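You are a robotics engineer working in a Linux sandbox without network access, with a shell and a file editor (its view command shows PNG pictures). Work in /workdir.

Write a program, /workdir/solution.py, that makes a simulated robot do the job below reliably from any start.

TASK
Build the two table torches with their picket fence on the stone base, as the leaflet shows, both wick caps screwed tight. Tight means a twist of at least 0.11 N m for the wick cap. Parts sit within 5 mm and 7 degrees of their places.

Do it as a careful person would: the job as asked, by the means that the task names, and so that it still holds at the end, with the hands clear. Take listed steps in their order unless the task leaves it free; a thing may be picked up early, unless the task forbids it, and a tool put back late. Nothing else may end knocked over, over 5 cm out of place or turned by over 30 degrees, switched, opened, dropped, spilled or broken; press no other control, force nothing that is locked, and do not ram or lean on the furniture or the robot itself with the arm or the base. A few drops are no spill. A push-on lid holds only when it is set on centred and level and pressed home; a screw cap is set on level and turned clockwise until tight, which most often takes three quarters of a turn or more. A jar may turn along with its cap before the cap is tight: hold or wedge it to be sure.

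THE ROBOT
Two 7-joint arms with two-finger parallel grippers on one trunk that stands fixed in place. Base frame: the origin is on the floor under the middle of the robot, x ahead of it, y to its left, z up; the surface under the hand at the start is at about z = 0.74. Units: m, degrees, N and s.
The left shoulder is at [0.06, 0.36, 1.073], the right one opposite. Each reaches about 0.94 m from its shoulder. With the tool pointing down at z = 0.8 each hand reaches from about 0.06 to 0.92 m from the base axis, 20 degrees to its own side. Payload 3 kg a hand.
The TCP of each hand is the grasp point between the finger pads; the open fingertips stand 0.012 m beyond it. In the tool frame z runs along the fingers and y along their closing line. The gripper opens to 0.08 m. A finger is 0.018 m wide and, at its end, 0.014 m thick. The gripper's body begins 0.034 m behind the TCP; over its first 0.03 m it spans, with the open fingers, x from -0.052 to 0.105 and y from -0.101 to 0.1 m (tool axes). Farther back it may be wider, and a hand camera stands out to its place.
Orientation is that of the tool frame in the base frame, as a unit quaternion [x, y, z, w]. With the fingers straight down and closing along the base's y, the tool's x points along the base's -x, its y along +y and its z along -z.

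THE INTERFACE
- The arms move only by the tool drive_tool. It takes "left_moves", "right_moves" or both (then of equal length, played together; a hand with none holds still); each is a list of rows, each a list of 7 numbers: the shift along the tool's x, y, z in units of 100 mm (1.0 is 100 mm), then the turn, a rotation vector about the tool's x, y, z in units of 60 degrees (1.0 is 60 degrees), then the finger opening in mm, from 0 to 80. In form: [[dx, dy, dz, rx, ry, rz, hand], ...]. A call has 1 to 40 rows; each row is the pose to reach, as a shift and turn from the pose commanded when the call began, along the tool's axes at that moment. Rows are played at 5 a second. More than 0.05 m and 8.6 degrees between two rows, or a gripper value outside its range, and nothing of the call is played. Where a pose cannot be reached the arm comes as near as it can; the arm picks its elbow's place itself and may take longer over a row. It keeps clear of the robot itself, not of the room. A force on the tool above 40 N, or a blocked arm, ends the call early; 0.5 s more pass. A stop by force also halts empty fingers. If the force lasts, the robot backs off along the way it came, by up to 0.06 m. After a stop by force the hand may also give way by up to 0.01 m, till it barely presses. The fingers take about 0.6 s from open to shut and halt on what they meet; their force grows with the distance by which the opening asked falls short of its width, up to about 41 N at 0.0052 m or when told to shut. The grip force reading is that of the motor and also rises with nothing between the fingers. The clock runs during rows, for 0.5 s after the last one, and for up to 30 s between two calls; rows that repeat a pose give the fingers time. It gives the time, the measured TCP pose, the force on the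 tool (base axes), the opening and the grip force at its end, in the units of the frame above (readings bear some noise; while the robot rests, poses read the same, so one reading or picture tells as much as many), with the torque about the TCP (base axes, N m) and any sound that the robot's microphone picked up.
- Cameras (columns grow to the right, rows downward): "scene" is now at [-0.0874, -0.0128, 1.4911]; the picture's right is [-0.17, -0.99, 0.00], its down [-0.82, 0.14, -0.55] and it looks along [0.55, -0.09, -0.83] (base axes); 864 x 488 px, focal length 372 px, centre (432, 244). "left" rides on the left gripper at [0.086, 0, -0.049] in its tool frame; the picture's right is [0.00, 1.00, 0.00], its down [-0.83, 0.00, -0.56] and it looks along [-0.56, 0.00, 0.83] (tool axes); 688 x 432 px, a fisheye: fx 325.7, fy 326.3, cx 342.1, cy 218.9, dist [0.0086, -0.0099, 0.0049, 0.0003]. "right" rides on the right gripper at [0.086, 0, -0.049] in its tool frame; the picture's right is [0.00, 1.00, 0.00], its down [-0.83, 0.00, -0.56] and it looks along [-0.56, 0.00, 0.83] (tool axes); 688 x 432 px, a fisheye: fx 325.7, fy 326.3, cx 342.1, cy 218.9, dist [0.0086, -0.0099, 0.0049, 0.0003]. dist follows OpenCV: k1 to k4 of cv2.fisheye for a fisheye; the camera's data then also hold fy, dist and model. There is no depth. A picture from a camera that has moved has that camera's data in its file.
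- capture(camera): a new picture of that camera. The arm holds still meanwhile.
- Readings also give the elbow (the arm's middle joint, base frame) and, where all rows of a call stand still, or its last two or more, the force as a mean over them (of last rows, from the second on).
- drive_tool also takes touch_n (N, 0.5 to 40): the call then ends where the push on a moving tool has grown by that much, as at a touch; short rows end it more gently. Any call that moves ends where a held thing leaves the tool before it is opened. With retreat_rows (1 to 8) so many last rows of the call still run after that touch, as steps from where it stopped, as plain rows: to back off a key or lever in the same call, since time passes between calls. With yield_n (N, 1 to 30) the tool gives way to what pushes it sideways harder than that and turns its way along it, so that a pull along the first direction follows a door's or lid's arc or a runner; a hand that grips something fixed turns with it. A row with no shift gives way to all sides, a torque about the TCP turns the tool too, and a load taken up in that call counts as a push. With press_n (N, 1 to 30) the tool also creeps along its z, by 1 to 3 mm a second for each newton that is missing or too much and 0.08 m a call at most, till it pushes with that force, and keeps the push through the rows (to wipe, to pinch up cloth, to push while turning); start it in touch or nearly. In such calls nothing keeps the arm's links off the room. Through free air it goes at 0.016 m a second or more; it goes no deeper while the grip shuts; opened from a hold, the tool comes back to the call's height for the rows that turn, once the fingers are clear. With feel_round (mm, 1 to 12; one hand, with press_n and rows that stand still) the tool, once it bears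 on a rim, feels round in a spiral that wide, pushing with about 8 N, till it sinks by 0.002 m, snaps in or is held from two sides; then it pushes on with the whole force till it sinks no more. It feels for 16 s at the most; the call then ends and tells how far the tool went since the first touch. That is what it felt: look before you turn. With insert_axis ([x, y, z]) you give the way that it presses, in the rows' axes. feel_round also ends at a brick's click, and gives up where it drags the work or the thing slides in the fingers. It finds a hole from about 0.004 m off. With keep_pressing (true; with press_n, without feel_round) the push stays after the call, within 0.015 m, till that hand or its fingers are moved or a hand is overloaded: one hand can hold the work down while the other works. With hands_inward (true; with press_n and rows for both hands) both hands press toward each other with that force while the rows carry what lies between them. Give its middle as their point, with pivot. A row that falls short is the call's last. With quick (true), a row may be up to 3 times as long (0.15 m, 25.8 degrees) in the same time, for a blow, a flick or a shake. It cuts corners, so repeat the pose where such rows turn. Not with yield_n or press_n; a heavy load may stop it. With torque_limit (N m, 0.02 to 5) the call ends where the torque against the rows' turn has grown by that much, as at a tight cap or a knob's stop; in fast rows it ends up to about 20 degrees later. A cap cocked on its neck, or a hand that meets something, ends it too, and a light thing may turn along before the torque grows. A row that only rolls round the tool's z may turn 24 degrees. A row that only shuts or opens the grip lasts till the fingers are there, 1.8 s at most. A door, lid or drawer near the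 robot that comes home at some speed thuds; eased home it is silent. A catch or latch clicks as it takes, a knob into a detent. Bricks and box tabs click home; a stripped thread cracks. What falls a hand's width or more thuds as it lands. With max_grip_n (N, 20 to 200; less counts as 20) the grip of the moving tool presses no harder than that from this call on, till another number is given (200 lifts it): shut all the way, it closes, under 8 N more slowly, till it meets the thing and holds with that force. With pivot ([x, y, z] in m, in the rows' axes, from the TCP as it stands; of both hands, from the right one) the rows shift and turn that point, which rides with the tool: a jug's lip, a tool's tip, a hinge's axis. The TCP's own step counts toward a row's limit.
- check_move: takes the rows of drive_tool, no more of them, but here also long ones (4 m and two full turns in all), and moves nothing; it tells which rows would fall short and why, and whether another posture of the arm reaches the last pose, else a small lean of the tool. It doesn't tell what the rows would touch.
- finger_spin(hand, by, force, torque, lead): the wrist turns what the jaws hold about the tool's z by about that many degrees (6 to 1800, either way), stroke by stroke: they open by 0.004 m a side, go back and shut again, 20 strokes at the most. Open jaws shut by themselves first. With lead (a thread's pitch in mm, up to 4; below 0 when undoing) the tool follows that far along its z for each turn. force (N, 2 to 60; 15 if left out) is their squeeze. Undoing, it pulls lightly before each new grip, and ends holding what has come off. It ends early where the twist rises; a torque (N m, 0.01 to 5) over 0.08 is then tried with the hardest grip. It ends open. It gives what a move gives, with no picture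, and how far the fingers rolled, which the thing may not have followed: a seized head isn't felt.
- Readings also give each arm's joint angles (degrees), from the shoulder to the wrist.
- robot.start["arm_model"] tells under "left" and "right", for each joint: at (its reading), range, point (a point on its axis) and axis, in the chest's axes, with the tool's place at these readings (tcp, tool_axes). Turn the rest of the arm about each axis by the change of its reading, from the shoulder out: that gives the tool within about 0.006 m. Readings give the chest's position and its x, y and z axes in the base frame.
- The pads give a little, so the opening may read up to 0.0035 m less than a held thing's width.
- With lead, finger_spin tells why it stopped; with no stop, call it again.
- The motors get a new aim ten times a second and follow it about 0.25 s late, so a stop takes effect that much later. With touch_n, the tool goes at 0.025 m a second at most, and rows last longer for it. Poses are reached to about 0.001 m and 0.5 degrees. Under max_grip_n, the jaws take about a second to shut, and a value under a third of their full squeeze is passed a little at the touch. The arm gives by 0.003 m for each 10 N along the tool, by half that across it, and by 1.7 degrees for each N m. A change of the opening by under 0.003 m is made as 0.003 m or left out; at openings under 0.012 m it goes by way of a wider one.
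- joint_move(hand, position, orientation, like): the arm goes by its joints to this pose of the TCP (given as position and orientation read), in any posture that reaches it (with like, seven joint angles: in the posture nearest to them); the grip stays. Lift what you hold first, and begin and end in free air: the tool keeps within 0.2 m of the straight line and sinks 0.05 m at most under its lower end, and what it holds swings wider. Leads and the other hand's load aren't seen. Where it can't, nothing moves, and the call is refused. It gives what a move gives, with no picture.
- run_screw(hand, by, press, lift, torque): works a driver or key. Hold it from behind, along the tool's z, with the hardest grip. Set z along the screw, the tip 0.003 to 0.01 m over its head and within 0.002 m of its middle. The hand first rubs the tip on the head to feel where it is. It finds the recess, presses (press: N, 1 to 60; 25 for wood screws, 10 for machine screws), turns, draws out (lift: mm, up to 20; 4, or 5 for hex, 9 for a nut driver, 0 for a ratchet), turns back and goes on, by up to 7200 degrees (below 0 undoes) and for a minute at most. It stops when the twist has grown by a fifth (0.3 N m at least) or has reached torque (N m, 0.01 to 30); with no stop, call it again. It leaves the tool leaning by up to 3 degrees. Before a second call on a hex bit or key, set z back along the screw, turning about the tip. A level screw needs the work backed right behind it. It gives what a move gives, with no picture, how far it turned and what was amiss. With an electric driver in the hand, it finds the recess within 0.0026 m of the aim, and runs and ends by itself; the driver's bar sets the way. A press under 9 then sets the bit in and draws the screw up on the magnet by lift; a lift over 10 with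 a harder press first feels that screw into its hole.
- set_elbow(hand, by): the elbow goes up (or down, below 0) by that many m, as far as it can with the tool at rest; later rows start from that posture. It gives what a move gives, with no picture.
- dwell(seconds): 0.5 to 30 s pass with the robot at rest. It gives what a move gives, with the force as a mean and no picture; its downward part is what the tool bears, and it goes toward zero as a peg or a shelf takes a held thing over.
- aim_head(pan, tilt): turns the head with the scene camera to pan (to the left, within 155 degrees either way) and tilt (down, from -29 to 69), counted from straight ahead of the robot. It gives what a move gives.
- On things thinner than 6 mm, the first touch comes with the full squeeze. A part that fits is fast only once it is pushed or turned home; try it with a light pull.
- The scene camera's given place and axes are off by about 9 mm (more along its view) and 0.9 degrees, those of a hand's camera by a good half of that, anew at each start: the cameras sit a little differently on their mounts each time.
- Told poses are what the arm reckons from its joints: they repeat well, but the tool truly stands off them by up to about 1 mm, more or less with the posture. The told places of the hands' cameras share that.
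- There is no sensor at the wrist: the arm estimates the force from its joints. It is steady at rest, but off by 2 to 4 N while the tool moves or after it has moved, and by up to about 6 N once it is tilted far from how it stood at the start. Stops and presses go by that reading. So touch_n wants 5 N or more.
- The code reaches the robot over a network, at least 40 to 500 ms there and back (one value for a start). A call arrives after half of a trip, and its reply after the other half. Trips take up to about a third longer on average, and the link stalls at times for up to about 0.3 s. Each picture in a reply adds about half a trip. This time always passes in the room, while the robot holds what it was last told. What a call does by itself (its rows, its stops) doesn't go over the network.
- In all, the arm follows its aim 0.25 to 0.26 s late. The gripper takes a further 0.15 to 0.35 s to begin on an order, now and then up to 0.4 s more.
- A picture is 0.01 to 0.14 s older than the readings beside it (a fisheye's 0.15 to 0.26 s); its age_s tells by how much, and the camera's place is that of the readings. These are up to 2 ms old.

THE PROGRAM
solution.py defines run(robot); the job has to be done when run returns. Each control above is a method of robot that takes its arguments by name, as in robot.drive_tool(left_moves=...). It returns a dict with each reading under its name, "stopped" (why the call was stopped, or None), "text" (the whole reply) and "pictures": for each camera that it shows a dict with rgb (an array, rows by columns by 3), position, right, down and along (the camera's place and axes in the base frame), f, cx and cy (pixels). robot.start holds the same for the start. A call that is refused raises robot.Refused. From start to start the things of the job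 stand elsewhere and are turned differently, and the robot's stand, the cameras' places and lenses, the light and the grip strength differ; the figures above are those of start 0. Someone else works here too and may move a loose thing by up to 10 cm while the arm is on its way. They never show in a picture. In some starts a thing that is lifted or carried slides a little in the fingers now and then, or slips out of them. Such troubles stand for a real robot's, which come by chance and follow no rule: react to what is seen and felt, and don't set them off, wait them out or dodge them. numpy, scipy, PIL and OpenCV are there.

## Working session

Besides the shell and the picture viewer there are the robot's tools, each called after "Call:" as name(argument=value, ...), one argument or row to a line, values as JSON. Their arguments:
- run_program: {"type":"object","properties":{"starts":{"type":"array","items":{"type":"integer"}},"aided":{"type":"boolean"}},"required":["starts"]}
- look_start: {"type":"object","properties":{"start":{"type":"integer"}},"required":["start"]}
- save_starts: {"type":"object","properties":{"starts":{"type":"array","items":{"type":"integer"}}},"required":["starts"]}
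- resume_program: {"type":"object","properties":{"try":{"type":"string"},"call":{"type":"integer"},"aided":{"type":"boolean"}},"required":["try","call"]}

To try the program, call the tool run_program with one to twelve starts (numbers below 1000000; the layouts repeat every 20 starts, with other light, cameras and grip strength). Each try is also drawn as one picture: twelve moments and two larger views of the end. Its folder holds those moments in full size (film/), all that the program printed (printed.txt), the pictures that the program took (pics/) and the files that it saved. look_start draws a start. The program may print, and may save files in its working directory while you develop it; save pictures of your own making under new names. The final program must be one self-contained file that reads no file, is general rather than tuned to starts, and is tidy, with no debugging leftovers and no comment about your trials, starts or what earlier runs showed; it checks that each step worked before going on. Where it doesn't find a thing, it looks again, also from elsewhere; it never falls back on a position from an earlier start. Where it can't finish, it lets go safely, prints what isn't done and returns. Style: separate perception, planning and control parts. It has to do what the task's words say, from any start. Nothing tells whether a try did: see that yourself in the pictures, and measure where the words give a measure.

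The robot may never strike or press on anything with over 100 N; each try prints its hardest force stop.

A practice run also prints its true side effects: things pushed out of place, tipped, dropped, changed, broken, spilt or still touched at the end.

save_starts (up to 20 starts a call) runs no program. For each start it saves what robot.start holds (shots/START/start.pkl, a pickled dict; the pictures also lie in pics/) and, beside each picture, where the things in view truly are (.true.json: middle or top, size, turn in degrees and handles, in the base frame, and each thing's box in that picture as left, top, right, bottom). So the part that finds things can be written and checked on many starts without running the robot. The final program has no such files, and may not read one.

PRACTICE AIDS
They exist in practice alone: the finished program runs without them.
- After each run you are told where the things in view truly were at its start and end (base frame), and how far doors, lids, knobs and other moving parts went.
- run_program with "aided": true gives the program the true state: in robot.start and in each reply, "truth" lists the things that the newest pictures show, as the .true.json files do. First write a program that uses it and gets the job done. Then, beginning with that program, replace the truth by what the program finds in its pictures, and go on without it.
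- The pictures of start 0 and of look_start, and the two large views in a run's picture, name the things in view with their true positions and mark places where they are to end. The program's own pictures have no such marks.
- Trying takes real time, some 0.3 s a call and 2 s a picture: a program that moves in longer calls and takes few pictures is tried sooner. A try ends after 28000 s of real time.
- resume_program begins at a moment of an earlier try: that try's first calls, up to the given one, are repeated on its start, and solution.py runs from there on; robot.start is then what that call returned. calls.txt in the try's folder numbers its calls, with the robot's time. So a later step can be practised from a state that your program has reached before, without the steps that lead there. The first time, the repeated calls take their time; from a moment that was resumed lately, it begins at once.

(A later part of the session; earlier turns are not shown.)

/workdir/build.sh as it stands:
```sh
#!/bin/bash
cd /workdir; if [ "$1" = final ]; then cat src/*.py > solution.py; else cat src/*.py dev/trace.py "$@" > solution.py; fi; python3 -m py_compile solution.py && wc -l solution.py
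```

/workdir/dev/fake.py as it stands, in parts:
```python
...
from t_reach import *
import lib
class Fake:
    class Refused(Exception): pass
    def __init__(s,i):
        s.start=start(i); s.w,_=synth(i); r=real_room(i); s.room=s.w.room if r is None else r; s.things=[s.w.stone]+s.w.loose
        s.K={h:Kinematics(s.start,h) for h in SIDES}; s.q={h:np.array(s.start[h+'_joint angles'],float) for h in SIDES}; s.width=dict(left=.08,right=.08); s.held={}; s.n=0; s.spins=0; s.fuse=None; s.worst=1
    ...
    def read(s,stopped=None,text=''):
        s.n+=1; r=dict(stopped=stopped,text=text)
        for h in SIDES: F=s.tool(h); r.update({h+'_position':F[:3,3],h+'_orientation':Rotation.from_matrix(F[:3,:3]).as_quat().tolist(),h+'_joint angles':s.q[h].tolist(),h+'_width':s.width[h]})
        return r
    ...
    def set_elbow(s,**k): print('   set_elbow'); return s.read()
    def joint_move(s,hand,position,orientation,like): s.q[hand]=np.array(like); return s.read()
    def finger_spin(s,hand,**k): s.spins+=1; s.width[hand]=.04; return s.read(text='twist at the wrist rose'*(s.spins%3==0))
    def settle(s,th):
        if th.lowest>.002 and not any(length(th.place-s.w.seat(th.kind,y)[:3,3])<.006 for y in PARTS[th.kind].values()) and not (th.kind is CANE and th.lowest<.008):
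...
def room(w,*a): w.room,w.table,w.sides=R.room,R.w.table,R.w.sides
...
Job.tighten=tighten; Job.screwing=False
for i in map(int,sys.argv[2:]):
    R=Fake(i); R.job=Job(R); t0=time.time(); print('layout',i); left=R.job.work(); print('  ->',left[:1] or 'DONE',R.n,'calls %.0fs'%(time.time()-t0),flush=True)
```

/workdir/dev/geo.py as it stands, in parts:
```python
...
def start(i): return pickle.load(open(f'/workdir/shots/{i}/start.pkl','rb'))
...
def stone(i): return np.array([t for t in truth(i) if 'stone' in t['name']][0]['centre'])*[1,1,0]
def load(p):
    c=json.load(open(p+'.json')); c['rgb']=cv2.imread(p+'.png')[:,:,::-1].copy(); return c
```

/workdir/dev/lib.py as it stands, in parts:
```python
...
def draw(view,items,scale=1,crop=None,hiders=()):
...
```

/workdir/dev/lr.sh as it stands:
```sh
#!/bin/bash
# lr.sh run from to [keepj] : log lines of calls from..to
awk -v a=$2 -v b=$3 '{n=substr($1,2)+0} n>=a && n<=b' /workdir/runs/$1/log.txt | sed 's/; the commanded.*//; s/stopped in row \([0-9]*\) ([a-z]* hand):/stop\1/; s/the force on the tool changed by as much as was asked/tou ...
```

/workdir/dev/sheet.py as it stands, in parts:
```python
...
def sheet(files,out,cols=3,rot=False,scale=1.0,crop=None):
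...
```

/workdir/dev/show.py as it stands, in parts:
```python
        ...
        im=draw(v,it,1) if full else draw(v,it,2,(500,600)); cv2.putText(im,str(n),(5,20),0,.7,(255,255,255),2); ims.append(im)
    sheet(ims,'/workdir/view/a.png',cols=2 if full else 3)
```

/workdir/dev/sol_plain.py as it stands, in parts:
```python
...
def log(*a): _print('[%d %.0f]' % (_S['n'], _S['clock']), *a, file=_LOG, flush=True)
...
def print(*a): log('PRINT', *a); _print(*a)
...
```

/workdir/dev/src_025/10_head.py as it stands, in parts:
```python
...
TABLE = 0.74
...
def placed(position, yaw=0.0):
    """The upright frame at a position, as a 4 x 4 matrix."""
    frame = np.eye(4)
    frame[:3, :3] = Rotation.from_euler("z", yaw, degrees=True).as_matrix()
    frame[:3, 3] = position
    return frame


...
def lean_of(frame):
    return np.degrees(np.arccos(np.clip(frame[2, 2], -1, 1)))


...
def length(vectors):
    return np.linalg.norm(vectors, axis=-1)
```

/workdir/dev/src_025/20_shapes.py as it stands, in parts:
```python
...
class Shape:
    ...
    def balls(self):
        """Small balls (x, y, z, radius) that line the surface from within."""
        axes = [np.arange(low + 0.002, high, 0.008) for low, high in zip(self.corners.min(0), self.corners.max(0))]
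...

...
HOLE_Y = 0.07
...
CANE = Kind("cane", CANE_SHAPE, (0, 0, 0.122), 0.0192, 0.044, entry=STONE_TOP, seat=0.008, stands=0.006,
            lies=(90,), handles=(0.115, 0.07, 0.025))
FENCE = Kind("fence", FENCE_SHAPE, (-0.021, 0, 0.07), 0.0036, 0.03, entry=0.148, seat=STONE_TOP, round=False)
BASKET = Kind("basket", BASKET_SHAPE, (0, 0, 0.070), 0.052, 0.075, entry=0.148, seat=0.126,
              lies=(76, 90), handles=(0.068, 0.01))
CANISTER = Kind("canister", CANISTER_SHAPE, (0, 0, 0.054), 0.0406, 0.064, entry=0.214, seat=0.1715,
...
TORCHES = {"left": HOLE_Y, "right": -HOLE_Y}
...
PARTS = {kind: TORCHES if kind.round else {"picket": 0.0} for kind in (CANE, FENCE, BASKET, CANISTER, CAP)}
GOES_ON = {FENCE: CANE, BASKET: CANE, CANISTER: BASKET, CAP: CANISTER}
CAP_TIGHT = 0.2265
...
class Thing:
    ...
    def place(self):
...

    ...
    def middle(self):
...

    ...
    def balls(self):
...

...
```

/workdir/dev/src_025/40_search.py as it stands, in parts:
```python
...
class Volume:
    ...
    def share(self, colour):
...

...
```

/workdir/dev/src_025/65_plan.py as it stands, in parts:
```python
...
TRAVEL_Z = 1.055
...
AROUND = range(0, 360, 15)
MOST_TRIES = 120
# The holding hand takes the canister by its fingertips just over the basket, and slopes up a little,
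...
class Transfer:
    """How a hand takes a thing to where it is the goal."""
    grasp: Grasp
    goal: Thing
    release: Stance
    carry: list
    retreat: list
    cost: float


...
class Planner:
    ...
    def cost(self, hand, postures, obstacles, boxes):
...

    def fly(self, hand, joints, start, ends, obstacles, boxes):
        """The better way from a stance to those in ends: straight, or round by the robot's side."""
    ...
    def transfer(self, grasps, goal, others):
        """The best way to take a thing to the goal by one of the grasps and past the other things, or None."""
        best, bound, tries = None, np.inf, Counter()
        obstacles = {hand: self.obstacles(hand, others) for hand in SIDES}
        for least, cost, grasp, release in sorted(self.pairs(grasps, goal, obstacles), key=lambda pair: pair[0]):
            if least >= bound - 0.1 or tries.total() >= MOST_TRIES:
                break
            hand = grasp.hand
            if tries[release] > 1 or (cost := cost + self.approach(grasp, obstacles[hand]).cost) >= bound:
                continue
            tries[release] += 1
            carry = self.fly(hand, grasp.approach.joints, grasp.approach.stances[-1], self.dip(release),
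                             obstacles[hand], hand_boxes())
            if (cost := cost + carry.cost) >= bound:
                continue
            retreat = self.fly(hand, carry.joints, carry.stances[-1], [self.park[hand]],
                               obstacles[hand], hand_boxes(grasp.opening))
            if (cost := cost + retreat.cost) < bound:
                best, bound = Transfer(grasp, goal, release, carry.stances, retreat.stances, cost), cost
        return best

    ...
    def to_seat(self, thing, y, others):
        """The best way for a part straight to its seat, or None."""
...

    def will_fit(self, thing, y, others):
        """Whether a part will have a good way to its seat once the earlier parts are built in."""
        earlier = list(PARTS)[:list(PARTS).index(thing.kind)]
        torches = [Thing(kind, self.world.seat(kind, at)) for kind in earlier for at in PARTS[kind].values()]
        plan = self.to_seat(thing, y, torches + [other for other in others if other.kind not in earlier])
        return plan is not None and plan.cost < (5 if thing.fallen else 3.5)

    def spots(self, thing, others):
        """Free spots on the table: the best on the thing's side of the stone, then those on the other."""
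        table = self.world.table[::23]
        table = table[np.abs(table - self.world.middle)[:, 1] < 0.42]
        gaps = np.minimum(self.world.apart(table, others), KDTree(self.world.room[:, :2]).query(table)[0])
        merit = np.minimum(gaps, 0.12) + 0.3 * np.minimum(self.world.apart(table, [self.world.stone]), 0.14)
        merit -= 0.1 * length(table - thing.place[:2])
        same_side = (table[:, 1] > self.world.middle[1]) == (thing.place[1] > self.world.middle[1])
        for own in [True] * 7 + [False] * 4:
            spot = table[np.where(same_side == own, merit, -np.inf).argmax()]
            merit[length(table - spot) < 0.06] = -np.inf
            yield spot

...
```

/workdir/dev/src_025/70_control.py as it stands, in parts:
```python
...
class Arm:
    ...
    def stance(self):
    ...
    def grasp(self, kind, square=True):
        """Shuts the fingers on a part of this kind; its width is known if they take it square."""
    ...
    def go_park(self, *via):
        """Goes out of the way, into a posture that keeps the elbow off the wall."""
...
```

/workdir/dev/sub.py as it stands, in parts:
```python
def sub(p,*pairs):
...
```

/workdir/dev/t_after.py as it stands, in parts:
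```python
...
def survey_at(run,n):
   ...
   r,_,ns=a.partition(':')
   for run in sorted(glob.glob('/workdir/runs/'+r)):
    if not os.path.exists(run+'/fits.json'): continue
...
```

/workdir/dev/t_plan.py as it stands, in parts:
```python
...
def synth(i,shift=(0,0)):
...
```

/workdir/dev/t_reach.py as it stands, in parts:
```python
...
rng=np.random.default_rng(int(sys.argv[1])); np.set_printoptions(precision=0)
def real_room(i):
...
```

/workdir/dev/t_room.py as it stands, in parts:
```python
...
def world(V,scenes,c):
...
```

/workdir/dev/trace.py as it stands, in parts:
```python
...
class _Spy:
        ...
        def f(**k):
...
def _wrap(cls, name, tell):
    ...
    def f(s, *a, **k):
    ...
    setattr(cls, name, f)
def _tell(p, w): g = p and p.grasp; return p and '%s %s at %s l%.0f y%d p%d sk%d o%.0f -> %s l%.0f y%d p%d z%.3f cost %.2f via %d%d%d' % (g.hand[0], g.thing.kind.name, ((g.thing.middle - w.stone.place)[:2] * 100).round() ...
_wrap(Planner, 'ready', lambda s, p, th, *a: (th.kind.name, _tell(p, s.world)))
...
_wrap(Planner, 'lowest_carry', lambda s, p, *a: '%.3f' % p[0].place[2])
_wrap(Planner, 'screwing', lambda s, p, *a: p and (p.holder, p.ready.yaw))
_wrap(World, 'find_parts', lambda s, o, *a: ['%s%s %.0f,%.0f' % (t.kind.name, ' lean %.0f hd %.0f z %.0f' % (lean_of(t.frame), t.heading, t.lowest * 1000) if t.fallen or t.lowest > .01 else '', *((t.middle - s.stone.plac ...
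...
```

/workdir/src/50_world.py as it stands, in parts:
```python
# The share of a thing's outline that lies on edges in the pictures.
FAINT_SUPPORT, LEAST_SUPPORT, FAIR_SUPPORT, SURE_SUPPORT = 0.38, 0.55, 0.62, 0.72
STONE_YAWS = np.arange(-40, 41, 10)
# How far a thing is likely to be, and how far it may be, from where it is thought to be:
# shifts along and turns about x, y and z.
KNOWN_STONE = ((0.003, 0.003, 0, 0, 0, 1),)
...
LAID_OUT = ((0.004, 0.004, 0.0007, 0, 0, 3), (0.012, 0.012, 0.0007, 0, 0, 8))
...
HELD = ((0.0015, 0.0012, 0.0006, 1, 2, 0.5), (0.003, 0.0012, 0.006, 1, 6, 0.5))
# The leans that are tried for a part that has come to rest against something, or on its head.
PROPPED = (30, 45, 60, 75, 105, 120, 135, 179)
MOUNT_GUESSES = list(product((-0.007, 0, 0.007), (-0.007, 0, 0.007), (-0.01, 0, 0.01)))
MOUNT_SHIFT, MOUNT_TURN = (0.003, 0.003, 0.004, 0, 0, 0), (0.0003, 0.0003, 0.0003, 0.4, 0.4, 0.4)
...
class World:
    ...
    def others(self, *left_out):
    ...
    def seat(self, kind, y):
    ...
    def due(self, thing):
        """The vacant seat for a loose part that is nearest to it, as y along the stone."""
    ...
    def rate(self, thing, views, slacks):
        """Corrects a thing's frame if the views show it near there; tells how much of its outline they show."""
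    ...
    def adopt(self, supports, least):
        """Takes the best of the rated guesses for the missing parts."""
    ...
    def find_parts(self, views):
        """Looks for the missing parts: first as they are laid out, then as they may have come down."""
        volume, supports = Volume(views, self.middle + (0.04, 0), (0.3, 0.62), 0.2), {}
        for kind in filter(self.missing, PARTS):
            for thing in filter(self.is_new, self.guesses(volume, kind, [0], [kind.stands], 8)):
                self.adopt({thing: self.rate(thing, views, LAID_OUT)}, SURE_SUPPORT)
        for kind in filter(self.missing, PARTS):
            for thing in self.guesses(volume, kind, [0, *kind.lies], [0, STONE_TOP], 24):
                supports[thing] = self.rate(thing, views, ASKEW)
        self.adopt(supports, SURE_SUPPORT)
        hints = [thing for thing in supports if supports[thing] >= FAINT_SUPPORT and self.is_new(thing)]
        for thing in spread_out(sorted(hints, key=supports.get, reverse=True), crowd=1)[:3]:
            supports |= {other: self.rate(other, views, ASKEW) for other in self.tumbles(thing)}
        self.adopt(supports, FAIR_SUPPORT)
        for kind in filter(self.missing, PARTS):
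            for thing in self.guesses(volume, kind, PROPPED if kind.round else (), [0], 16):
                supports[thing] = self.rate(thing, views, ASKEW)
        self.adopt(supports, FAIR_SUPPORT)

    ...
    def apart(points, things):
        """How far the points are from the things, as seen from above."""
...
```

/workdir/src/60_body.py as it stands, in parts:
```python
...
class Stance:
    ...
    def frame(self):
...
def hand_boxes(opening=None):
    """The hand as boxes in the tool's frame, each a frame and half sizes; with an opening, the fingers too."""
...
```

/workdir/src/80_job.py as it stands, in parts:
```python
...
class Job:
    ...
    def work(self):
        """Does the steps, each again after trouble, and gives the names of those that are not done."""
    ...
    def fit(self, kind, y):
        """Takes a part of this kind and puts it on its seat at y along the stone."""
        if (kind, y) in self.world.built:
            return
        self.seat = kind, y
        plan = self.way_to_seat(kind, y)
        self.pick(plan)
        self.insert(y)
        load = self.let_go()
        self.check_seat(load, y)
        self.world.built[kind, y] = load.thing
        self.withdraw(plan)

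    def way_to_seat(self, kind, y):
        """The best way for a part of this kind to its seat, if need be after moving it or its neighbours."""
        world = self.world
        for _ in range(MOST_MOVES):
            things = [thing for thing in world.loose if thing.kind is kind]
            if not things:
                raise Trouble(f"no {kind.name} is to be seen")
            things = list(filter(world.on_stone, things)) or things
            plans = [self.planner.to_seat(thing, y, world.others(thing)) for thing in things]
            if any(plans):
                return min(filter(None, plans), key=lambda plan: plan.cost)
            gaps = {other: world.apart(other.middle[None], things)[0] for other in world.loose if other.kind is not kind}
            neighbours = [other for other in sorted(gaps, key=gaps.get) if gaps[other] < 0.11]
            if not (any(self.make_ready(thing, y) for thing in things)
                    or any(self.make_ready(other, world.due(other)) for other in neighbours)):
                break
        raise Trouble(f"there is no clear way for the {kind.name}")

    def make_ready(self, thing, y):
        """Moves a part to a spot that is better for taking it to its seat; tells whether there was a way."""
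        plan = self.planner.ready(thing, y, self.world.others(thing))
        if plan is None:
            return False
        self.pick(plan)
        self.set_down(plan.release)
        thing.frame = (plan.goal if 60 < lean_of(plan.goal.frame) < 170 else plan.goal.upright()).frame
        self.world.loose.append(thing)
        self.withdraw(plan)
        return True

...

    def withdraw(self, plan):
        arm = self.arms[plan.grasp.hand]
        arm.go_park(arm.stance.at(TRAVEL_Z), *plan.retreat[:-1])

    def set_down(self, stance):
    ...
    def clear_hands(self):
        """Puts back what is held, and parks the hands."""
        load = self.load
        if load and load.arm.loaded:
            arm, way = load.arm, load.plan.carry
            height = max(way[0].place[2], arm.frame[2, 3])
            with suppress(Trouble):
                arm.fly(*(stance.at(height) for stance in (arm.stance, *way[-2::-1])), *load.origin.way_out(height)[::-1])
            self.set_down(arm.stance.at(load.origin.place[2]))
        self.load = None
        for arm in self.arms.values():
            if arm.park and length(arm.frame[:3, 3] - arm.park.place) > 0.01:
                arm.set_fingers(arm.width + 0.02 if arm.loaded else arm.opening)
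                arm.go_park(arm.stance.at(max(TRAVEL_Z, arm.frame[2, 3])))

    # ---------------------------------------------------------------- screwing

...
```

```bash
cd /workdir && python3 - <<'EOF'
import glob,re,numpy as np,collections
T=collections.defaultdict(list);F=collections.defaultdict(list)
for r in glob.glob('runs/02[345]_*/log.txt'):
    best={}
    for l in open(r):
        m=re.match(r'\[(\d+) \d+\] +fit (\w+) +n(10|18) sup (\S+) at \[([^]]*)\] lean (\S+) yaw .*ERR \[([^]]*)\] tilt (\S+)',l)
        if not m or m[2] in('stone','fingers') or float(m[6])!=0: continue
        at=np.array(m[5].split(),float); e=np.array(m[7].split(),float); tilt=float(m[8]) if m[8]!='None' else 0
        if abs(at[2]-740-6*(m[2]=='cane'))>2.5: continue
        good=np.linalg.norm(e)<5 and (tilt<5 or tilt>175 and m[2]=='cane')
        key=(m[1],m[2],good,tuple(((at[:2]-e[:2]*good)/25).round()))
        if float(m[4])>best.get(key,(0,))[0]: best[key]=(float(m[4]),r[5:17],m[1],tilt,e.round().tolist())
    for k,v in best.items(): (T if k[2] else F)[k[1]].append(v)
for k in T:
    print(k,'true',len(T[k]),'lowest',[v[0] for v in sorted(T[k])[:14]],'p10 %.2f'%np.percentile([v[0] for v in T[k]],10))
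    print('   false',sorted(F[k],reverse=True)[:7])
EOF
```

```text
cane true 87 lowest [0.42, 0.61, 0.73, 0.73, 0.74, 0.76, 0.78, 0.79, 0.8, 0.82, 0.82, 0.82, 0.82, 0.83] p10 0.81
   false [(0.83, '023_start317', '248', 0.0, [0.0, -1.0, -24.0]), (0.82, '023_start317', '220', 0.0, [0.0, -0.0, -24.0]), (0.81, '023_start317', '77', 0.0, [0.0, -0.0, -24.0]), (0.81, '023_start317', '163', 0.0, [0.0, -0.0, -24.0]), (0.8, '023_start317', '192', 0.0, [0.0, -0.0, -24.0]), (0.8, '023_start317', '136', 0.0, [0.0, -0.0, -24.0]), (0.79, '023_start317', '105', 0.0, [0.0, -0.0, -24.0])]
fence true 74 lowest [0.35, 0.36, 0.37, 0.37, 0.69, 0.7, 0.7, 0.7, 0.71, 0.72, 0.72, 0.72, 0.72, 0.72] p10 0.70
   false [(0.42, '025_start405', '289', 0.0, [2.0, -20.0, 1.0]), (0.42, '025_start405', '201', 0.0, [-2.0, 19.0, 1.0]), (0.41, '025_start405', '289', 0.0, [3.0, -27.0, 0.0]), (0.41, '023_start306', '333', 0.0, [-40.0, 26.0, 0.0]), (0.4, '025_start405', '201', 0.0, [3.0, -27.0, 0.0]), (0.4, '025_start405', '201', 0.0, [2.0, -19.0, 1.0]), (0.38, '025_start409', '29', 0.0, [420.0, -303.0, 0.0])]
basket true 153 lowest [0.65, 0.68, 0.7, 0.71, 0.71, 0.73, 0.74, 0.74, 0.74, 0.74, 0.74, 0.75, 0.75, 0.75] p10 0.75
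   false [(0.46, '023_start301', '219', 0.0, [9.0, 32.0, -30.0]), (0.44, '025_start400', '449', 35.0, [-4.0, 15.0, -0.0]), (0.44, '025_start400', '171', 35.0, [-5.0, 14.0, -0.0]), (0.43, '025_start400', '492', 35.0, [-5.0, 14.0, -1.0]), (0.43, '025_start400', '406', 35.0, [-5.0, 14.0, -0.0]), (0.43, '025_start400', '234', 35.0, [-5.0, 14.0, -0.0]), (0.43, '024_start418', '29', 0.0, [2.0, 26.0, -0.0])]
canister true 199 lowest [0.73, 0.75, 0.76, 0.76, 0.76, 0.76, 0.77, 0.77, 0.78, 0.78, 0.78, 0.79, 0.79, 0.79] p10 0.81
   false [(0.38, '023_start313', '339', 90.0, [8.0, 1.0, 12.0]), (0.36, '025_start408', '158', 90.0, [250.0, 645.0, 12.0]), (0.36, '023_start313', '316', 90.0, [7.0, 1.0, 12.0]), (0.36, '023_start313', '250', 90.0, [7.0, 0.0, 12.0]), (0.35, '025_start408', '158', 90.0, [251.0, 646.0, 12.0]), (0.35, '025_start402', '221', 90.0, [276.0, 748.0, 12.0]), (0.35, '023_start313', '293', 90.0, [8.0, 1.0, 12.0])]
cap true 237 lowest [0.76, 0.77, 0.77, 0.77, 0.78, 0.78, 0.78, 0.78, 0.79, 0.79, 0.8, 0.8, 0.8, 0.8] p10 0.81
   false [(0.62, '025_start408', '424', 91.0, [5.0, -12.0, -2.0]), (0.61, '025_start408', '381', 91.0, [5.0, -12.0, -2.0]), (0.6, '025_start408', '507', 91.0, [5.0, -13.0, -2.0]), (0.57, '025_start408', '465', 91.0, [5.0, -13.0, -2.0]), (0.57, '025_start406', '391', 123.0, [5.0, -6.0, 5.0]), (0.56, '025_start408', '339', 91.0, [7.0, -12.0, -2.0]), (0.55, '025_start408', '289', 123.0, [4.0, -8.0, 5.0])]
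```

```bash
cd /workdir/dev && python3 - <<'EOF'
from sub import sub
sub('src/50_world.py',
('''# The leans that are tried for a part that has come to rest against something, or on its head.
PROPPED = (30, 45, 60, 75, 105, 120, 135, 179)
''','''# The leans that are tried for a part that has come to rest against something.
PROPPED = (30, 45, 60, 75, 105, 120, 135)
'''),
('''0.38, 0.55, 0.62, 0.72
''','''0.38, 0.55, 0.62, 0.72
# What a part's standing as it was laid out counts for, beside that share.
LIKELY = 0.04
'''),
('''                self.adopt({thing: self.rate(thing, views, LAID_OUT)}, SURE_SUPPORT)
''','''                supports[thing] = self.rate(thing, views, LAID_OUT) + LIKELY
                self.adopt(supports, SURE_SUPPORT)
'''))
sub('src/20_shapes.py',('lies=(76, 90), handles','lies=(76, 90, 179), handles'))
EOF
(python3 t_after.py 023_start317:77,105 025_start408:244,289 025_start406:208,391,439  025_start417:28,164 2>&1 | cut -c1-230 > o1.txt &
python3 t_after.py 024_start400 024_start418 024_start419 025_start402:82,221 025_start411:67,270 025_start416:102,195 2>&1 | cut -c1-230 > o2.txt; wait); cat o1.txt o2.txt
```

```text
23_start317 77 10 24s cane 0.91 fenc 0.80 bask 0.84 bask 0.81 cani 0.87 cani 0.97 cap 0.87 cap 0.80 cane 0.94 l1 z30 [-1. 30.]  | next cane 0.66
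23_start317 105 10 28s cane 0.91 fenc 0.78 bask 0.86 bask 0.80 cani 0.85 cani 0.98 cap 0.89 cap 0.82 cane 0.97 l1 z31 [-1. 30.]  | next cane 0.56
25_start408 244 10 32s cap 0.88 cap 0.88 l123 z1 [-10. -22.]  | next cap 0.62
25_start408 289 10 34s cap 0.91 l123 z1 [ -2. -37.] cap 0.88 l123 z0 [-12. -24.]  | next cap 0.68
25_start406 208 10 36s cani 0.94 cani 0.95 cap 0.89 cap 0.91 bask 0.78 l76 z0 [-11.  13.]  | next bask 0.50
25_start406 391 10 22s cap 0.91 cap 0.84 l123 z0 [  1. -24.]  | next cap 0.56
25_start406 439 10 25s cap 0.87 cap 0.85 l123 z0 [  2. -26.]  | next cap 0.56
25_start417 28 10 55s cane 0.87 fenc 0.77 bask 0.83 bask 0.77 cani 0.81 cani 0.88 cap 0.81 cap 0.75 cane 0.62  | next cane 0.58
25_start417 164 10 142s bask 0.83 cani 0.83 cani 0.91 cap 0.82 cap 0.82 l123 z0 [-13.  11.] bask 0.78 l76 z0 [ 9. 15.]  | next bask 0.76 cap 0.79
24_start400 29 10 10s cane 0.85 cane 0.73 fenc 0.76 bask 0.69 bask 0.75 cani 0.85 cani 0.83 cap 0.88 cap 0.81  | next
24_start418 29 10 11s cane 0.86 cane 0.92 fenc 0.80 bask 0.74 bask 0.68 cani 0.82 cani 0.85 cap 0.86 cap 0.88  | next
24_start419 29 10 100s cane 0.74 fenc 0.70 bask 0.70 cani 0.72 cani 0.76 cap 0.78 cap 0.80 cane 0.77 l1 z8 [ 2. 25.] bask 0.66  | next cane 0.63 fenc 0.42 bask 0.66
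25_start402 82 10 22s fenc 0.84 bask 0.90 bask 0.81 cani 0.86 cani 0.94 cap 0.88 cap 0.86 cane 0.93 l0 z36 [-0.  1.]  | next cane 0.73
25_start402 221 10 15s cani 0.83 cap 0.89 cap 0.86 cani 0.90 l90 z0 [-13. -29.]  | next cani 0.81
25_start411 67 10 27s cane 0.95 fenc 0.78 bask 0.86 bask 0.79 cani 0.91 cani 0.91 cap 0.85 cap 0.83 cane 0.92 l90 z36 [0. 1.]  | next cane 0.92
25_start411 270 10 93s cap 0.86 cap 0.65 l123 z0 [17. 10.]  | next cap 0.65
25_start416 102 10 45s bask 0.80 bask 0.74 cani 0.84 cani 0.85 cap 0.85 cap 0.85 fenc 0.82 l0 z36 [-4.  0.]  | next fenc 0.58
25_start416 195 18 109s cani 0.83 cani 0.84 cap 0.81 cap 0.88 MISSING | next bask 0.51
```

```bash
cd /workdir/dev && ./lr.sh 025_start417 28 28 | grep "fit cane" | head -12 | cut -c1-150; cat > t_v.py <<'EOF'
from t_after import *
run=glob.glob('/workdir/runs/'+sys.argv[1])[0]; n=int(sys.argv[2]); w,V=survey_at(run,n); k=KD[sys.argv[3]]; at=np.array(eval(sys.argv[4]))
th=Thing(k,placed([*at,TABLE+k.stands])); ims=[]
for v in V:
    s=w.rate(Thing(k,th.frame.copy()),[v],LAID_OUT); im=draw(v,[(k.shape,th.frame)],2,(300,360)); cv2.putText(im,'%.2f'%s,(5,20),0,.7,(255,255,255),2); ims.append(im)
sheet(ims,'/workdir/view/a.png',cols=5)
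EOF
python3 t_v.py 025_start417 28 cane "(.485,.357)"
```

```text
[28 48] fit cane n10 sup 0.86 at [485.9 294.6 746.3] lean 0.0 yaw 0.0 by [ 1.9 -0.5 0.3] [0. 0. 0.] ERR [-1.1 1.6 0.3]
[28 48] fit cane n10 sup 0.87 at [485.9 294.7 746.3] lean 0.0 yaw 0.0 by [ 1.9 -0.5 0.3] [0. 0. 0.] ERR [-1.1 1.7 0.3]
[28 48] fit cane n10 sup 0.61 at [485.9 362.3 746. ] lean 0.0 yaw 0.0 by [ 1.9 2.1 -0. ] [0. 0. 0.] ERR [ 0.9 5.3 -0. ]
[28 48] fit cane n10 sup 0.60 at [485.9 362.2 746. ] lean 0.0 yaw 0.0 by [ 1.9 2. -0. ] [0. 0. 0.] ERR [ 0.9 5.2 -0. ]
[28 48] fit cane n10 sup 0.43 at [ 438.9 -358. 746. ] lean 0.0 yaw 0.0 by [-0.1 -3.1 -0. ] [0. 0. 0.] ERR [ -48.1 -651. -0. ]
[28 48] fit cane n10 sup 0.44 at [ 439.9 -358.9 746. ] lean 0.0 yaw 0.0 by [ 0.9 -4.1 -0. ] [0. 0. 0.] ERR [ -47.1 -651.9 -0. ]
[28 48] fit cane n10 sup 0.28 at [750.8 -61.1 746.2] lean 0.0 yaw 0.0 by [ 6.8 -1.3 0.2] [0. 0. 0.] ERR [ 263.8 -354.1 0.2]
[28 48] fit cane n10 sup 0.32 at [754.2 -58.4 746. ] lean 0.0 yaw 0.0 by [10.2 1.4 -0. ] [0. 0. 0.] ERR [ 267.2 -351.4 -0. ]
[28 48] fit cane n10 sup 0.24 at [655.6 -51.1 746. ] lean 0.0 yaw 0.0 by [ 1.6 -6.2 0. ] [0. 0. 0.] ERR [ 168.6 -344.1 0. ]
[28 48] fit cane n10 sup 0.24 at [655.6 -51.2 746. ] lean 0.0 yaw 0.0 by [ 1.6 -6.4 0. ] [0. 0. 0.] ERR [ 168.6 -344.2 0. ]
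[28 48] fit cane n10 sup 0.31 at [656.5 161. 746.1] lean 0.0 yaw 0.0 by [ 2.5 -4.2 0.1] [0. 0. 0.] ERR [ 169.5 -132. 0.1]
[28 48] fit cane n10 sup 0.30 at [656.5 161. 746.1] lean 0.0 yaw 0.0 by [ 2.5 -4.2 0.1] [0. 0. 0.] ERR [ 169.5 -132. 0.1]
```

View /workdir/view/a.png

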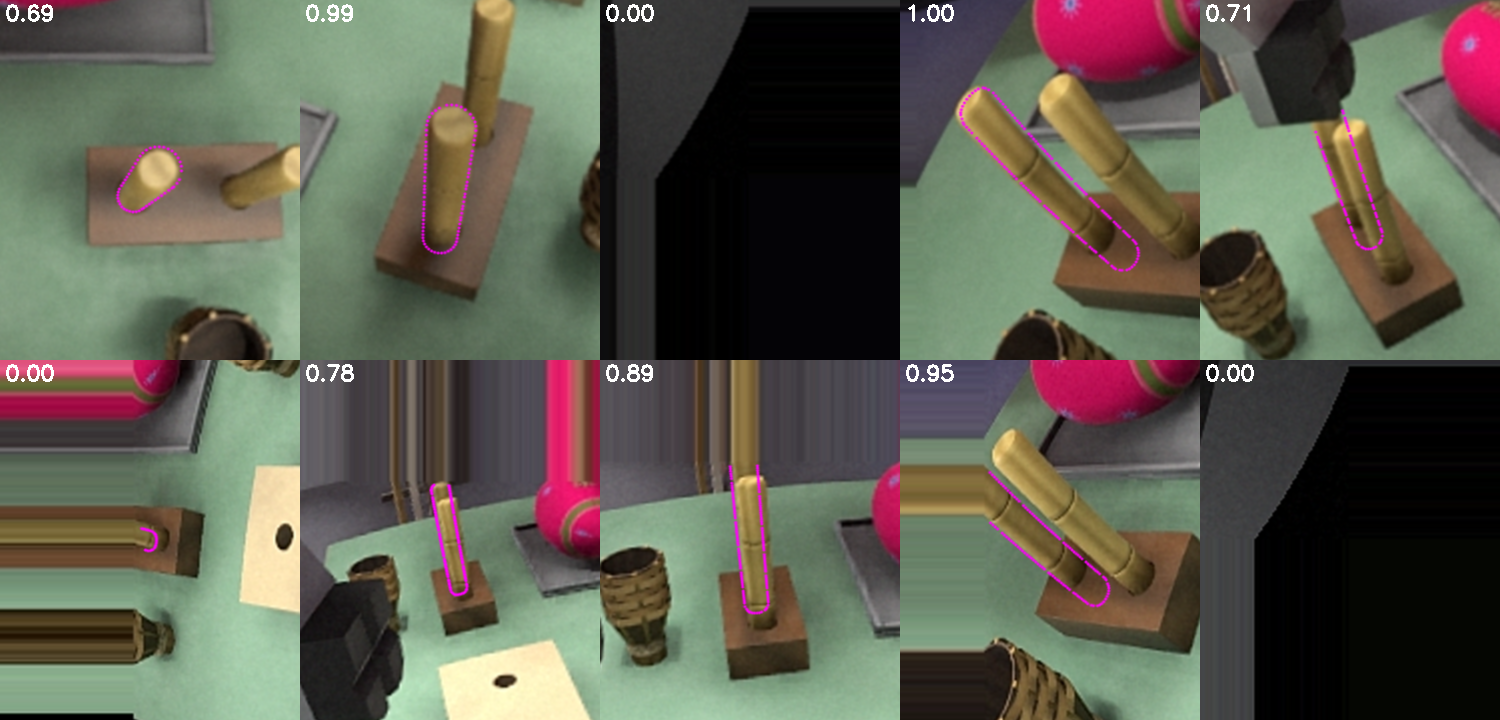

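```bash
cd /workdir/dev && python3 - <<'EOF'
s=open('fake.py').read()
s=s.replace('''s.start=start(i); s.w,_=synth(i); r=real_room(i); s.room=s.w.room if r is None else r;''','''s.start=start(i); s.w,_=synth(i); r=real_room(i) if path is None else np.load(path).astype(float); s.room=s.w.room if r is None else r;''')
s=s.replace('def __init__(s,i):','def __init__(s,i,path=None):')
s=s[:s.index('for i in map(int,sys.argv[2:]):')]+'''
_p=Job.pick; TELE=float(os.environ.get('TELE',0))
def pick(j,plan):
    th=min((t for t in R.things if t.kind is plan.grasp.thing.kind),key=lambda t:length(t.middle-plan.grasp.thing.middle)); c=R.w.stone.place
    if plan.goal.lowest<.005: print('   ready',th.kind.name,(th.middle-c)[:2]*100,'l%.0f ->'%lean_of(th.frame),(plan.goal.middle-c)[:2]*100,'l%.0f cost %.1f'%(lean_of(plan.goal.frame),plan.cost))
    elif plan.cost>5: print('   dear',th.kind.name,(th.middle-c)[:2]*100,'cost %.1f'%plan.cost)
    if th.kind is not CANE and th.lowest<.002 and rng.random()<TELE:
        for n in range(200):
            a=rng.uniform(0,7); t=Thing(th.kind,placed([*(rng.uniform(.05,.1)*np.array([np.cos(a),np.sin(a)])),0])@th.frame); B=t.balls()
            if R.w.apart(B,[o for o in R.things if o is not th]).min()>.02 and cdist(B[:,:2],R.room[R.room[:,2]<.8,:2]).min()>.02 and B[:,0].min()>c[0]-.19 and abs(t.middle[1]-c[1])<.48: th.frame=t.frame; print('   TELE',th.kind.name,(th.middle-c)[:2]*100); break
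    return _p(j,plan)
Job.pick=pick
for a in sys.argv[2:]:
    path=None; rng=np.random.default_rng(__import__('zlib').crc32((a+os.environ.get('SEED','')).encode()))
    if 'start' in a: i=int(a.split('start')[1])%20; path=sorted(glob.glob('/workdir/runs/'+a+'/room*.npy'),key=lambda p:int(p.split('room')[1][:-4]))[0]
    else: i=int(a)
    R=Fake(i,path); R.job=Job(R); t0=time.time(); print('layout',a); left=R.job.work(); print('  ->',left[:1] or 'DONE',R.n,'calls %.0fs'%(time.time()-t0),flush=True)
'''
s=s.replace("import lib\n","import lib; lib.ATTEMPTS=5\n",1)
open('fake.py','w').write(s)
open('fsum.py','w').write('''import re,sys
T=''.join(open(f).read() for f in sys.argv[2:]).split('layout ')[1:]; print(sum('DONE' in t for t in T),'of',len(T))
for t in T:
    L=t.strip().split('\\n')
    if not re.search(sys.argv[1],t) and 'DONE' in L[-1]: continue
    out=[]
    for l in L[1:]:
        if 'left the tool' in l or 'no longer' in l: continue
        l=re.sub(r' +',' ',l.replace('Trying to ','')).replace("'",'').replace('. ',' ').replace('.]',']').strip()[:120]
        if l not in out and not ('IK FAIL' in l and sum('IK FAIL' in o for o in out)>0): out.append(l)
    print('L',L[0],' | '.join(out[-7:]))
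''')
EOF
R=$(ls ../runs/02[0-5]*/room*.npy | cut -d/ -f3 | sort -u | sort -t t -k3 -n); echo $R | wc -w; A=$(echo $R | tr ' ' '\n' | awk 'NR%2'); B=$(echo $R | tr ' ' '\n' | awk 'NR%2==0'); (nohup python3 -u fake.py 0 $A > fa.txt 2>&1 &); (nohup python3 -u fake.py 0 $B > fb.txt 2>&1 &); sleep 570; python3 fsum.py 'HIT|IK|ready|dear|elbow|Error' fa.txt fb.txt
```

```text
48
34 of 36
L 021_start1 IK FAIL right [-14 -21 14] [-31 -71 87 166 83 72 104] | -> DONE 202 calls 22s
L 021_start8 set_elbow | HIT right 0 [ -0 -21 33] pitch 0 [withdraw, go_park, fly, move, drive] | -> DONE 209 calls 15s
L 020_start101 IK FAIL right [-14 -21 14] [-31 -71 87 166 83 72 104] | -> DONE 202 calls 23s
L 020_start105 set_elbow | HIT left -5 [ 1 16 33] pitch 11 [withdraw, go_park, fly, move, drive] | -> DONE 210 calls 18s
L 024_start405 set_elbow | HIT left -15 [ 1 16 33] pitch 11 [withdraw, go_park, fly, move, drive] | -> DONE 210 calls 17s
L 024_start408 set_elbow | HIT right 0 [ -0 -21 33] pitch 0 [withdraw, go_park, fly, move, drive] | -> DONE 209 calls 15s
L 024_start409 ready cap [12 2] l0 -> [-12 22] l0 cost 2.9 | -> DONE 212 calls 76s
L 024_start417 ready cap [ 4 -17] l0 -> [ 6 -41] l0 cost 5.3 | set_elbow | HIT right -5 [ -1 -12 32] pitch -0 [withdraw, go_park, fly, move, drive] | -> DONE 223 calls 54s
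L 020_start104 ready canister [17 7] l0 -> [ 15 -37] l0 cost 2.1 | dear fence [-13 -13] cost 5.9 | -> DONE 218 calls 53s
L 020_start109 ready cap [12 2] l0 -> [ 8 -33] l0 cost 2.1 | -> DONE 213 calls 68s
L 020_start117 ready cap [ 4 -17] l0 -> [ -3 -20] l0 cost 4.7 | set_elbow | HIT right -19 [ 0 -19 33] pitch -0 [withdraw, go_park, fly, move, drive] | fit the right basket: there is no clear way for the basket. | -> [fit the right basket] 144 calls 212s
L 022_start204 ready canister [17 7] l0 -> [ 15 -37] l0 cost 2.1 | dear fence [-13 -13] cost 5.9 | -> DONE 219 calls 50s
L 022_start209 ready cap [12 2] l0 -> [-12 22] l0 cost 2.9 | -> DONE 212 calls 73s
L 023_start301 IK FAIL right [-14 -21 14] [-31 -71 87 166 83 72 104] | -> DONE 202 calls 23s
L 023_start312 
```

```bash
cd /workdir/dev && sleep 200; pgrep -f fake.py; python3 fsum.py 'HIT|IK|ready|dear|elbow|Error' fa.txt fb.txt | grep -E "of|start(3|4)[01][0-9] " | grep -v 024_
```

```text
10279
35 of 37
L 023_start301 IK FAIL right [-14 -21 14] [-31 -71 87 166 83 72 104] | -> DONE 202 calls 23s
L 023_start317 ready cap [ 4 -17] l0 -> [-12 10] l0 cost 4.9 | set_elbow | HIT right -19 [ 0 -19 33] pitch -0 [withdraw, go_park, fly, move, drive] | fit the right basket: there is no clear way for the basket.
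```

```bash
cd /workdir/dev && tail -n 5 fa.txt fb.txt | cut -c1-200; grep -c layout fa.txt fb.txt; free -m | head -2
```

```text
==> fa.txt <==
   set_elbow
   set_elbow
  -> DONE 223 calls 54s
layout 024_start418
  -> DONE 204 calls 11s

==> fb.txt <==
   set_elbow
Trying to fit the right basket: there is no clear way for the basket.
Trying to fit the right basket: there is no clear way for the basket.
Trying to fit the right basket: there is no clear way for the basket.
Trying to fit the right basket: there is no clear way for the basket.
fa.txt:24
fb.txt:13
               total        used        free      shared  buff/cache   available
Mem:            3984         411        3431          13         382        3573
```

```bash
cd /workdir/dev && cat > t_l17.py <<'EOF'
import sys; A=sys.argv[1:]; sys.argv=['x','1']
from t_reach import *
def plot(w,room):
    c=w.stone.place; im=np.zeros((600,1300,3),np.uint8)
    for x,y,z,_ in room[np.argsort(room[:,2])]:
        h=int(np.clip((z-.74)/.3,0,1)*170); cv2.circle(im,(int(650-(y-c[1])*1000),int(400-(x-c[0])*1000)),4,[int(v) for v in cv2.cvtColor(np.uint8([[[h,255,255]]]),cv2.COLOR_HSV2BGR)[0,0]],-1)
    for t in w.others():
        for x,y,z,_ in t.balls(): cv2.circle(im,(int(650-(y-c[1])*1000),int(400-(x-c[0])*1000)),1,(255,255,255),-1)
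    cv2.imwrite('../view/a.png',im)
first=lambda a:np.load(sorted(glob.glob('/workdir/runs/'+a+'/room*.npy'),key=lambda p:int(p.split('room')[1][:-4]))[0]).astype(float)
if __name__=='__main__':
  for a in ('020_start117','023_start317','024_start417','025_start417'):
    w,pl=synth(17); c=w.stone.place; w.room=first(a)
    th=min((t for t in w.loose if t.kind is BASKET),key=lambda t:t.place[1]); print(a,(th.place-c)*100,w.due(th))
    earlier=[CANE,FENCE]; T=[Thing(k,w.seat(k,at)) for k in earlier for at in PARTS[k].values()]; O=[o for o in w.others(th) if o.kind not in earlier]
    for y in (HOLE_Y,-HOLE_Y):
      for extra in ([],[Thing(BASKET,w.seat(BASKET,-y))]):
        p=pl.to_seat(th,y,T+O+extra); print('  ',y,len(extra),p and (p.grasp.hand,p.grasp.stance.yaw,p.grasp.stance.pitch,p.release.yaw,round(p.cost,2)))
  plot(w,first('020_start117'))
EOF
python3 t_l17.py
```

```text
020_start117 [16. 14.  0.] 0.07
   0.07 0 ('left', 45.0, 24, 0, np.float64(2.53))
   0.07 1 ('left', 45.0, 24, 45, np.float64(2.59))
   -0.07 0 ('left', 45.0, 24, 0, np.float64(2.53))
   -0.07 1 None
023_start317 [16. 14.  0.] 0.07
   0.07 0 ('left', 45.0, 24, 0, np.float64(2.53))
   0.07 1 ('left', 45.0, 24, 45, np.float64(2.59))
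   -0.07 0 ('left', 45.0, 24, 0, np.float64(2.53))
   -0.07 1 None
024_start417 [16. 14.  0.] 0.07
   0.07 0 ('right', 30.0, 12, 0, np.float64(1.37))
   0.07 1 ('left', 45.0, 24, 45, np.float64(2.59))
   -0.07 0 ('right', 30.0, 12, 0, np.float64(1.37))
   -0.07 1 ('left', -150.0, -24, -15, np.float64(3.91))
025_start417 [16. 14.  0.] 0.07
   0.07 0 ('right', 30.0, 12, 0, np.float64(1.37))
   0.07 1 ('left', 45.0, 24, 45, np.float64(2.59))
   -0.07 0 ('right', 30.0, 12, 0, np.float64(1.37))
   -0.07 1 ('left', -150.0, -24, -15, np.float64(3.91))
```

View /workdir/view/a.png

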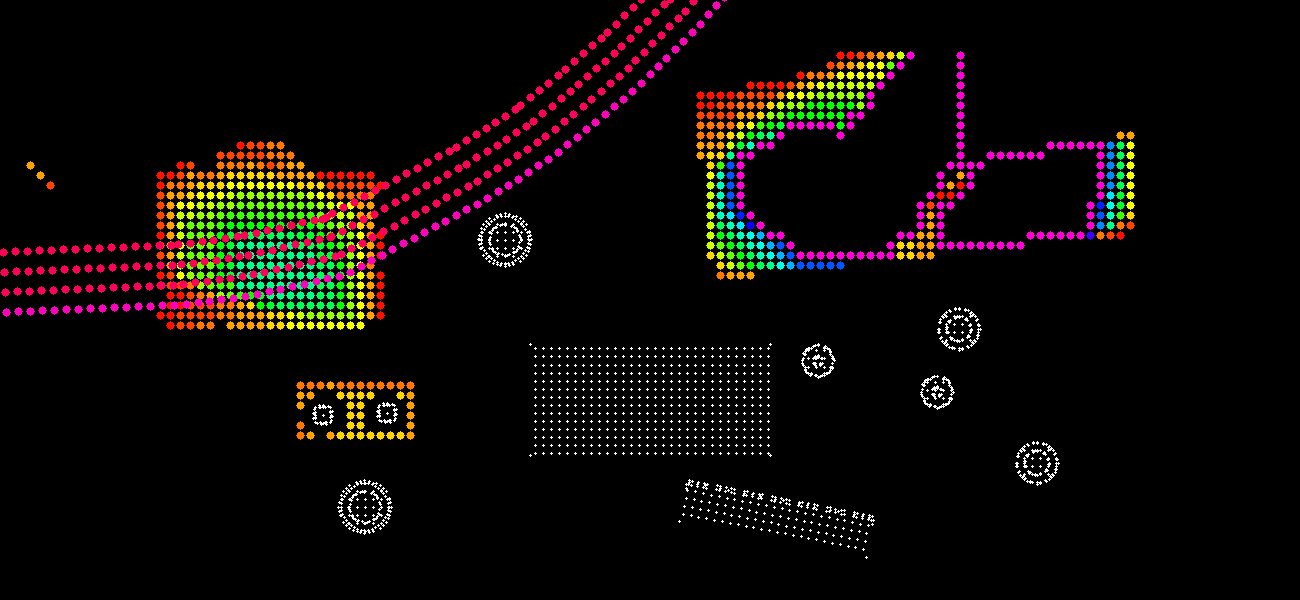

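```bash
cd /workdir/dev && pkill -f fake.py; python3 - <<'EOF'
from sub import sub
sub('src/20_shapes.py',
('''GOES_ON = {''','''SEATS = [(kind, y) for kind, seats in PARTS.items() for y in seats.values()]
GOES_ON = {'''))
sub('src/65_plan.py',
('''    carry: list
    retreat: list
''','''    carry: list
'''),
('''Transfer(grasp, goal, release, carry.stances, retreat.stances, cost)''','''Transfer(grasp, goal, release, carry.stances, cost)'''),
(('''    def will_fit(self, thing, y, others):''','''    def spots(self'''),
'''    def foresee(self, thing, y, others):
        """The cost of a part's way to its seat once the earlier parts are built in."""
        earlier = SEATS[:SEATS.index((thing.kind, y))]
        loose = [other for other in others if other.kind not in dict(earlier)]
        plan = self.to_seat(thing, y, loose + [Thing(kind, self.world.seat(kind, at)) for kind, at in earlier])
        return plan.cost if plan else HOPELESS

    def will_fit(self, thing, y, others):
        return self.foresee(thing, y, others) < (5 if thing.fallen else 3.5)

    def choose(self, things, y):
        """The best way for one of two like parts to a seat, with an eye to the way that it leaves the other; or None."""
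        def both(plan):
            later = [(other, at) for other in things for at in TORCHES.values() if other is not plan.grasp.thing and at < y]
            return plan.cost + sum(self.foresee(other, at, self.world.others(other)) for other, at in later)

        return min(filter(None, (self.to_seat(thing, y, self.world.others(thing)) for thing in things)), key=both, default=None)

    def way_home(self, hand, joints, start):
        """How a hand gets from a stance to its park: the stances to fly by, or else the postures to swing through."""
        obstacles, boxes = self.obstacles(hand, self.world.others()), hand_boxes(0.08)
        way = self.fly(hand, joints, start, [self.park[hand]], obstacles, boxes)
        swing = np.linspace(joints, self.parked[hand], 25)
        if way.cost > 0.5 and way.cost > 0.5 + self.cost(hand, swing, obstacles, boxes):
            return [], swing[8::8]
        return (way.stances or [])[:-1], []

'''),
('MOST_TRIES = 120','MOST_TRIES, HOPELESS = 120, 20'))
sub('src/80_job.py',
('''            things = list(filter(world.on_stone, things)) or things
            plans = [self.planner.to_seat(thing, y, world.others(thing)) for thing in things]
            if any(plans):
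                return min(filter(None, plans), key=lambda plan: plan.cost)
''','''            things = list(filter(world.on_stone, things)) or things
            if plan := self.planner.choose(things, y):
                return plan
'''),
('''        self.world.built[kind, y] = load.thing
        self.withdraw(plan)''','''        self.world.built[kind, y] = load.thing
        self.withdraw(load.arm)'''),
('''        self.world.loose.append(thing)
        self.withdraw(plan)''','''        self.world.loose.append(thing)
        self.withdraw(self.arms[plan.grasp.hand])'''),
('''    def withdraw(self, plan):
        arm = self.arms[plan.grasp.hand]
        arm.go_park(arm.stance.at(TRAVEL_Z), *plan.retreat[:-1])
''','''    def withdraw(self, arm):
        """Takes a hand straight up, and then to its park."""
        arm.fly(arm.stance.at(max(TRAVEL_Z, arm.frame[2, 3])))
        via, postures = self.planner.way_home(arm.hand, arm.joints, arm.stance) if self.world.sides else ((), ())
        arm.swing(postures)
        arm.go_park(*via)
'''),
('''                arm.go_park(arm.stance.at(max(TRAVEL_Z, arm.frame[2, 3])))

    # ---------------------------------------------------------------- screwing''','''                self.withdraw(arm)

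    # ---------------------------------------------------------------- screwing'''))
s=open('trace.py').read()
s=s.replace(" via %d%d%d' %"," via %d%d' %").replace(", len(p.retreat) > 1)",")").replace("_wrap(Planner, 'screwing'","_wrap(Planner, 'way_home', lambda s, p, *a: (len(p[0]), len(p[1])))\n_wrap(Planner, 'screwing'")
open('trace.py','w').write(s)
s=open('fake.py').read()
s=s.replace("def joint_move(s,hand,position,orientation,like): s.q[hand]=np.array(like); return s.read()","def joint_move(s,hand,position,orientation,like):\n        if 'withdraw' in [f.name for f in __import__('traceback').extract_stack()[-4:-3]]: print('   swing home')\n        s.q[hand]=np.array(like); return s.read()")
open('fake.py','w').write(s)
EOF
cat sub.py; grep -n "retreat" ../src/*.py; (python3 -u fake.py 0 020_start117 024_start417 024_start408 > fa.txt 2>&1 & python3 -u fake.py 0 023_start317 025_start405 020_start105 020_start104 > fb.txt 2>&1; wait);  python3 fsum.py . fa.txt fb.txt
```

```text
def sub(p,*pairs):
    p='/workdir/'+p; s=open(p).read()
    for a,b in pairs:
        if isinstance(a,tuple):
            i=s.index(a[0]); j=s.index(a[1],i) if a[1] else len(s); s=s[:i]+b+s[j:]
        else:
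            assert s.count(a)==1,(p,a,s.count(a))
            s=s.replace(a,b)
    open(p,'w').write(s)
../src/65_plan.py:193:            retreat = self.fly(hand, carry.joints, carry.stances[-1], [self.park[hand]],
../src/65_plan.py:195:            if (cost := cost + retreat.cost) < bound:
7 of 7
L 020_start117 ready cap [ 4 -17] l0 -> [ -3 -20] l0 cost 4.7 | swing home | -> DONE 226 calls 55s
L 024_start417 ready cap [ 4 -17] l0 -> [ 6 -41] l0 cost 5.3 | swing home | -> DONE 226 calls 67s
L 024_start408 -> DONE 213 calls 22s
L 023_start317 ready cap [ 4 -17] l0 -> [-12 10] l0 cost 4.9 | swing home | -> DONE 226 calls 72s
L 025_start405 swing home | -> DONE 214 calls 28s
L 020_start105 swing home | -> DONE 214 calls 29s
L 020_start104 ready canister [17 7] l0 -> [ 15 -37] l0 cost 2.1 | dear fence [-13 -13] cost 5.9 | -> DONE 227 calls 63s
```

```bash
cd /workdir/dev && sed -i 's/lib.ATTEMPTS=5/lib.ATTEMPTS=4/' fake.py; R=$(ls ../runs/02[0-5]*/room*.npy | cut -d/ -f3 | sort -u | shuf --random-source=fake.py); A=$(echo $R | tr ' ' '\n' | awk 'NR%2'); B=$(echo $R | tr ' ' '\n' | awk 'NR%2==0'); (TELE=.35 nohup python3 -u fake.py 0 $A > fa.txt 2>&1 &); (TELE=.35 nohup python3 -u fake.py 0 $B > fb.txt 2>&1 &); sleep 575; python3 fsum.py 'HIT|IK|elbow|Error' fa.txt fb.txt
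```

```text
16 of 24
L 021_start8 IK FAIL right [-17 -30 13] [-40 -27 67 166 47 35 88] | fit the left canister: the right arm fell short. | TELE canister [ 9 -22] | TELE cap [ -4 -18] | TELE cap [ 1 -37] | TELE cap [ 0 -30] | -> DONE 313 calls 41s
L 022_start218 TELE canister [-14 -33] | TELE canister [ 1 -30] | TELE canister [ -9 -40] | TELE canister [ -1 -39] | -> [fit the left canister] 148 calls 19s
L 021_start1 TELE fence [-12 5] | fit the picket fence: there is no clear way for the fence. | -> [fit the picket fence] 90 calls 16s
L 020_start117 ready cap [ 4 -17] l0 -> [ -3 -20] l0 cost 4.7 | TELE cap [ 7 -21] | swing home | TELE basket [21 17] | fit the right basket: there is no clear way for the basket. | -> [fit the right basket] 152 calls 130s
L 024_start411 TELE basket [-10 21] | TELE basket [-6 26] | TELE canister [-13 -28] | TELE cap [ 10 -11] | TELE cap [-12 -20] | fit the right cap: there is no clear way for the cap. | -> [fit the right cap] 300 calls 65s
L 024_start418 
L 022_start204 TELE canister [26 9] | dear fence [-13 -13] cost 5.9 | TELE fence [-10 -17] | TELE fence [-13 -10] | ready cap [-13 -28] l0 -> [ 10 -39] l0 cost 1.2 | fit the picket fence: there is no clear way for the fence. | -> [fit the picket fence] 127 calls 57s
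L 024_start409 ready cap [12 2] l0 -> [-12 22] l0 cost 2.9 | TELE cap [12 -6] | ready cap [12 -6] l0 -> [ -7 -21] l0 cost 3.6 | TELE cap [ 15 -11] | TELE basket [-4 33] | fit the right cap: there is no clear way for the cap. | -> [fit the right cap] 254 calls 111s
L 023_start317 ready cap [ 4 -17] l0 -> [-12 10] l0 cost 4.9 | TELE fence [-15 -20]
```

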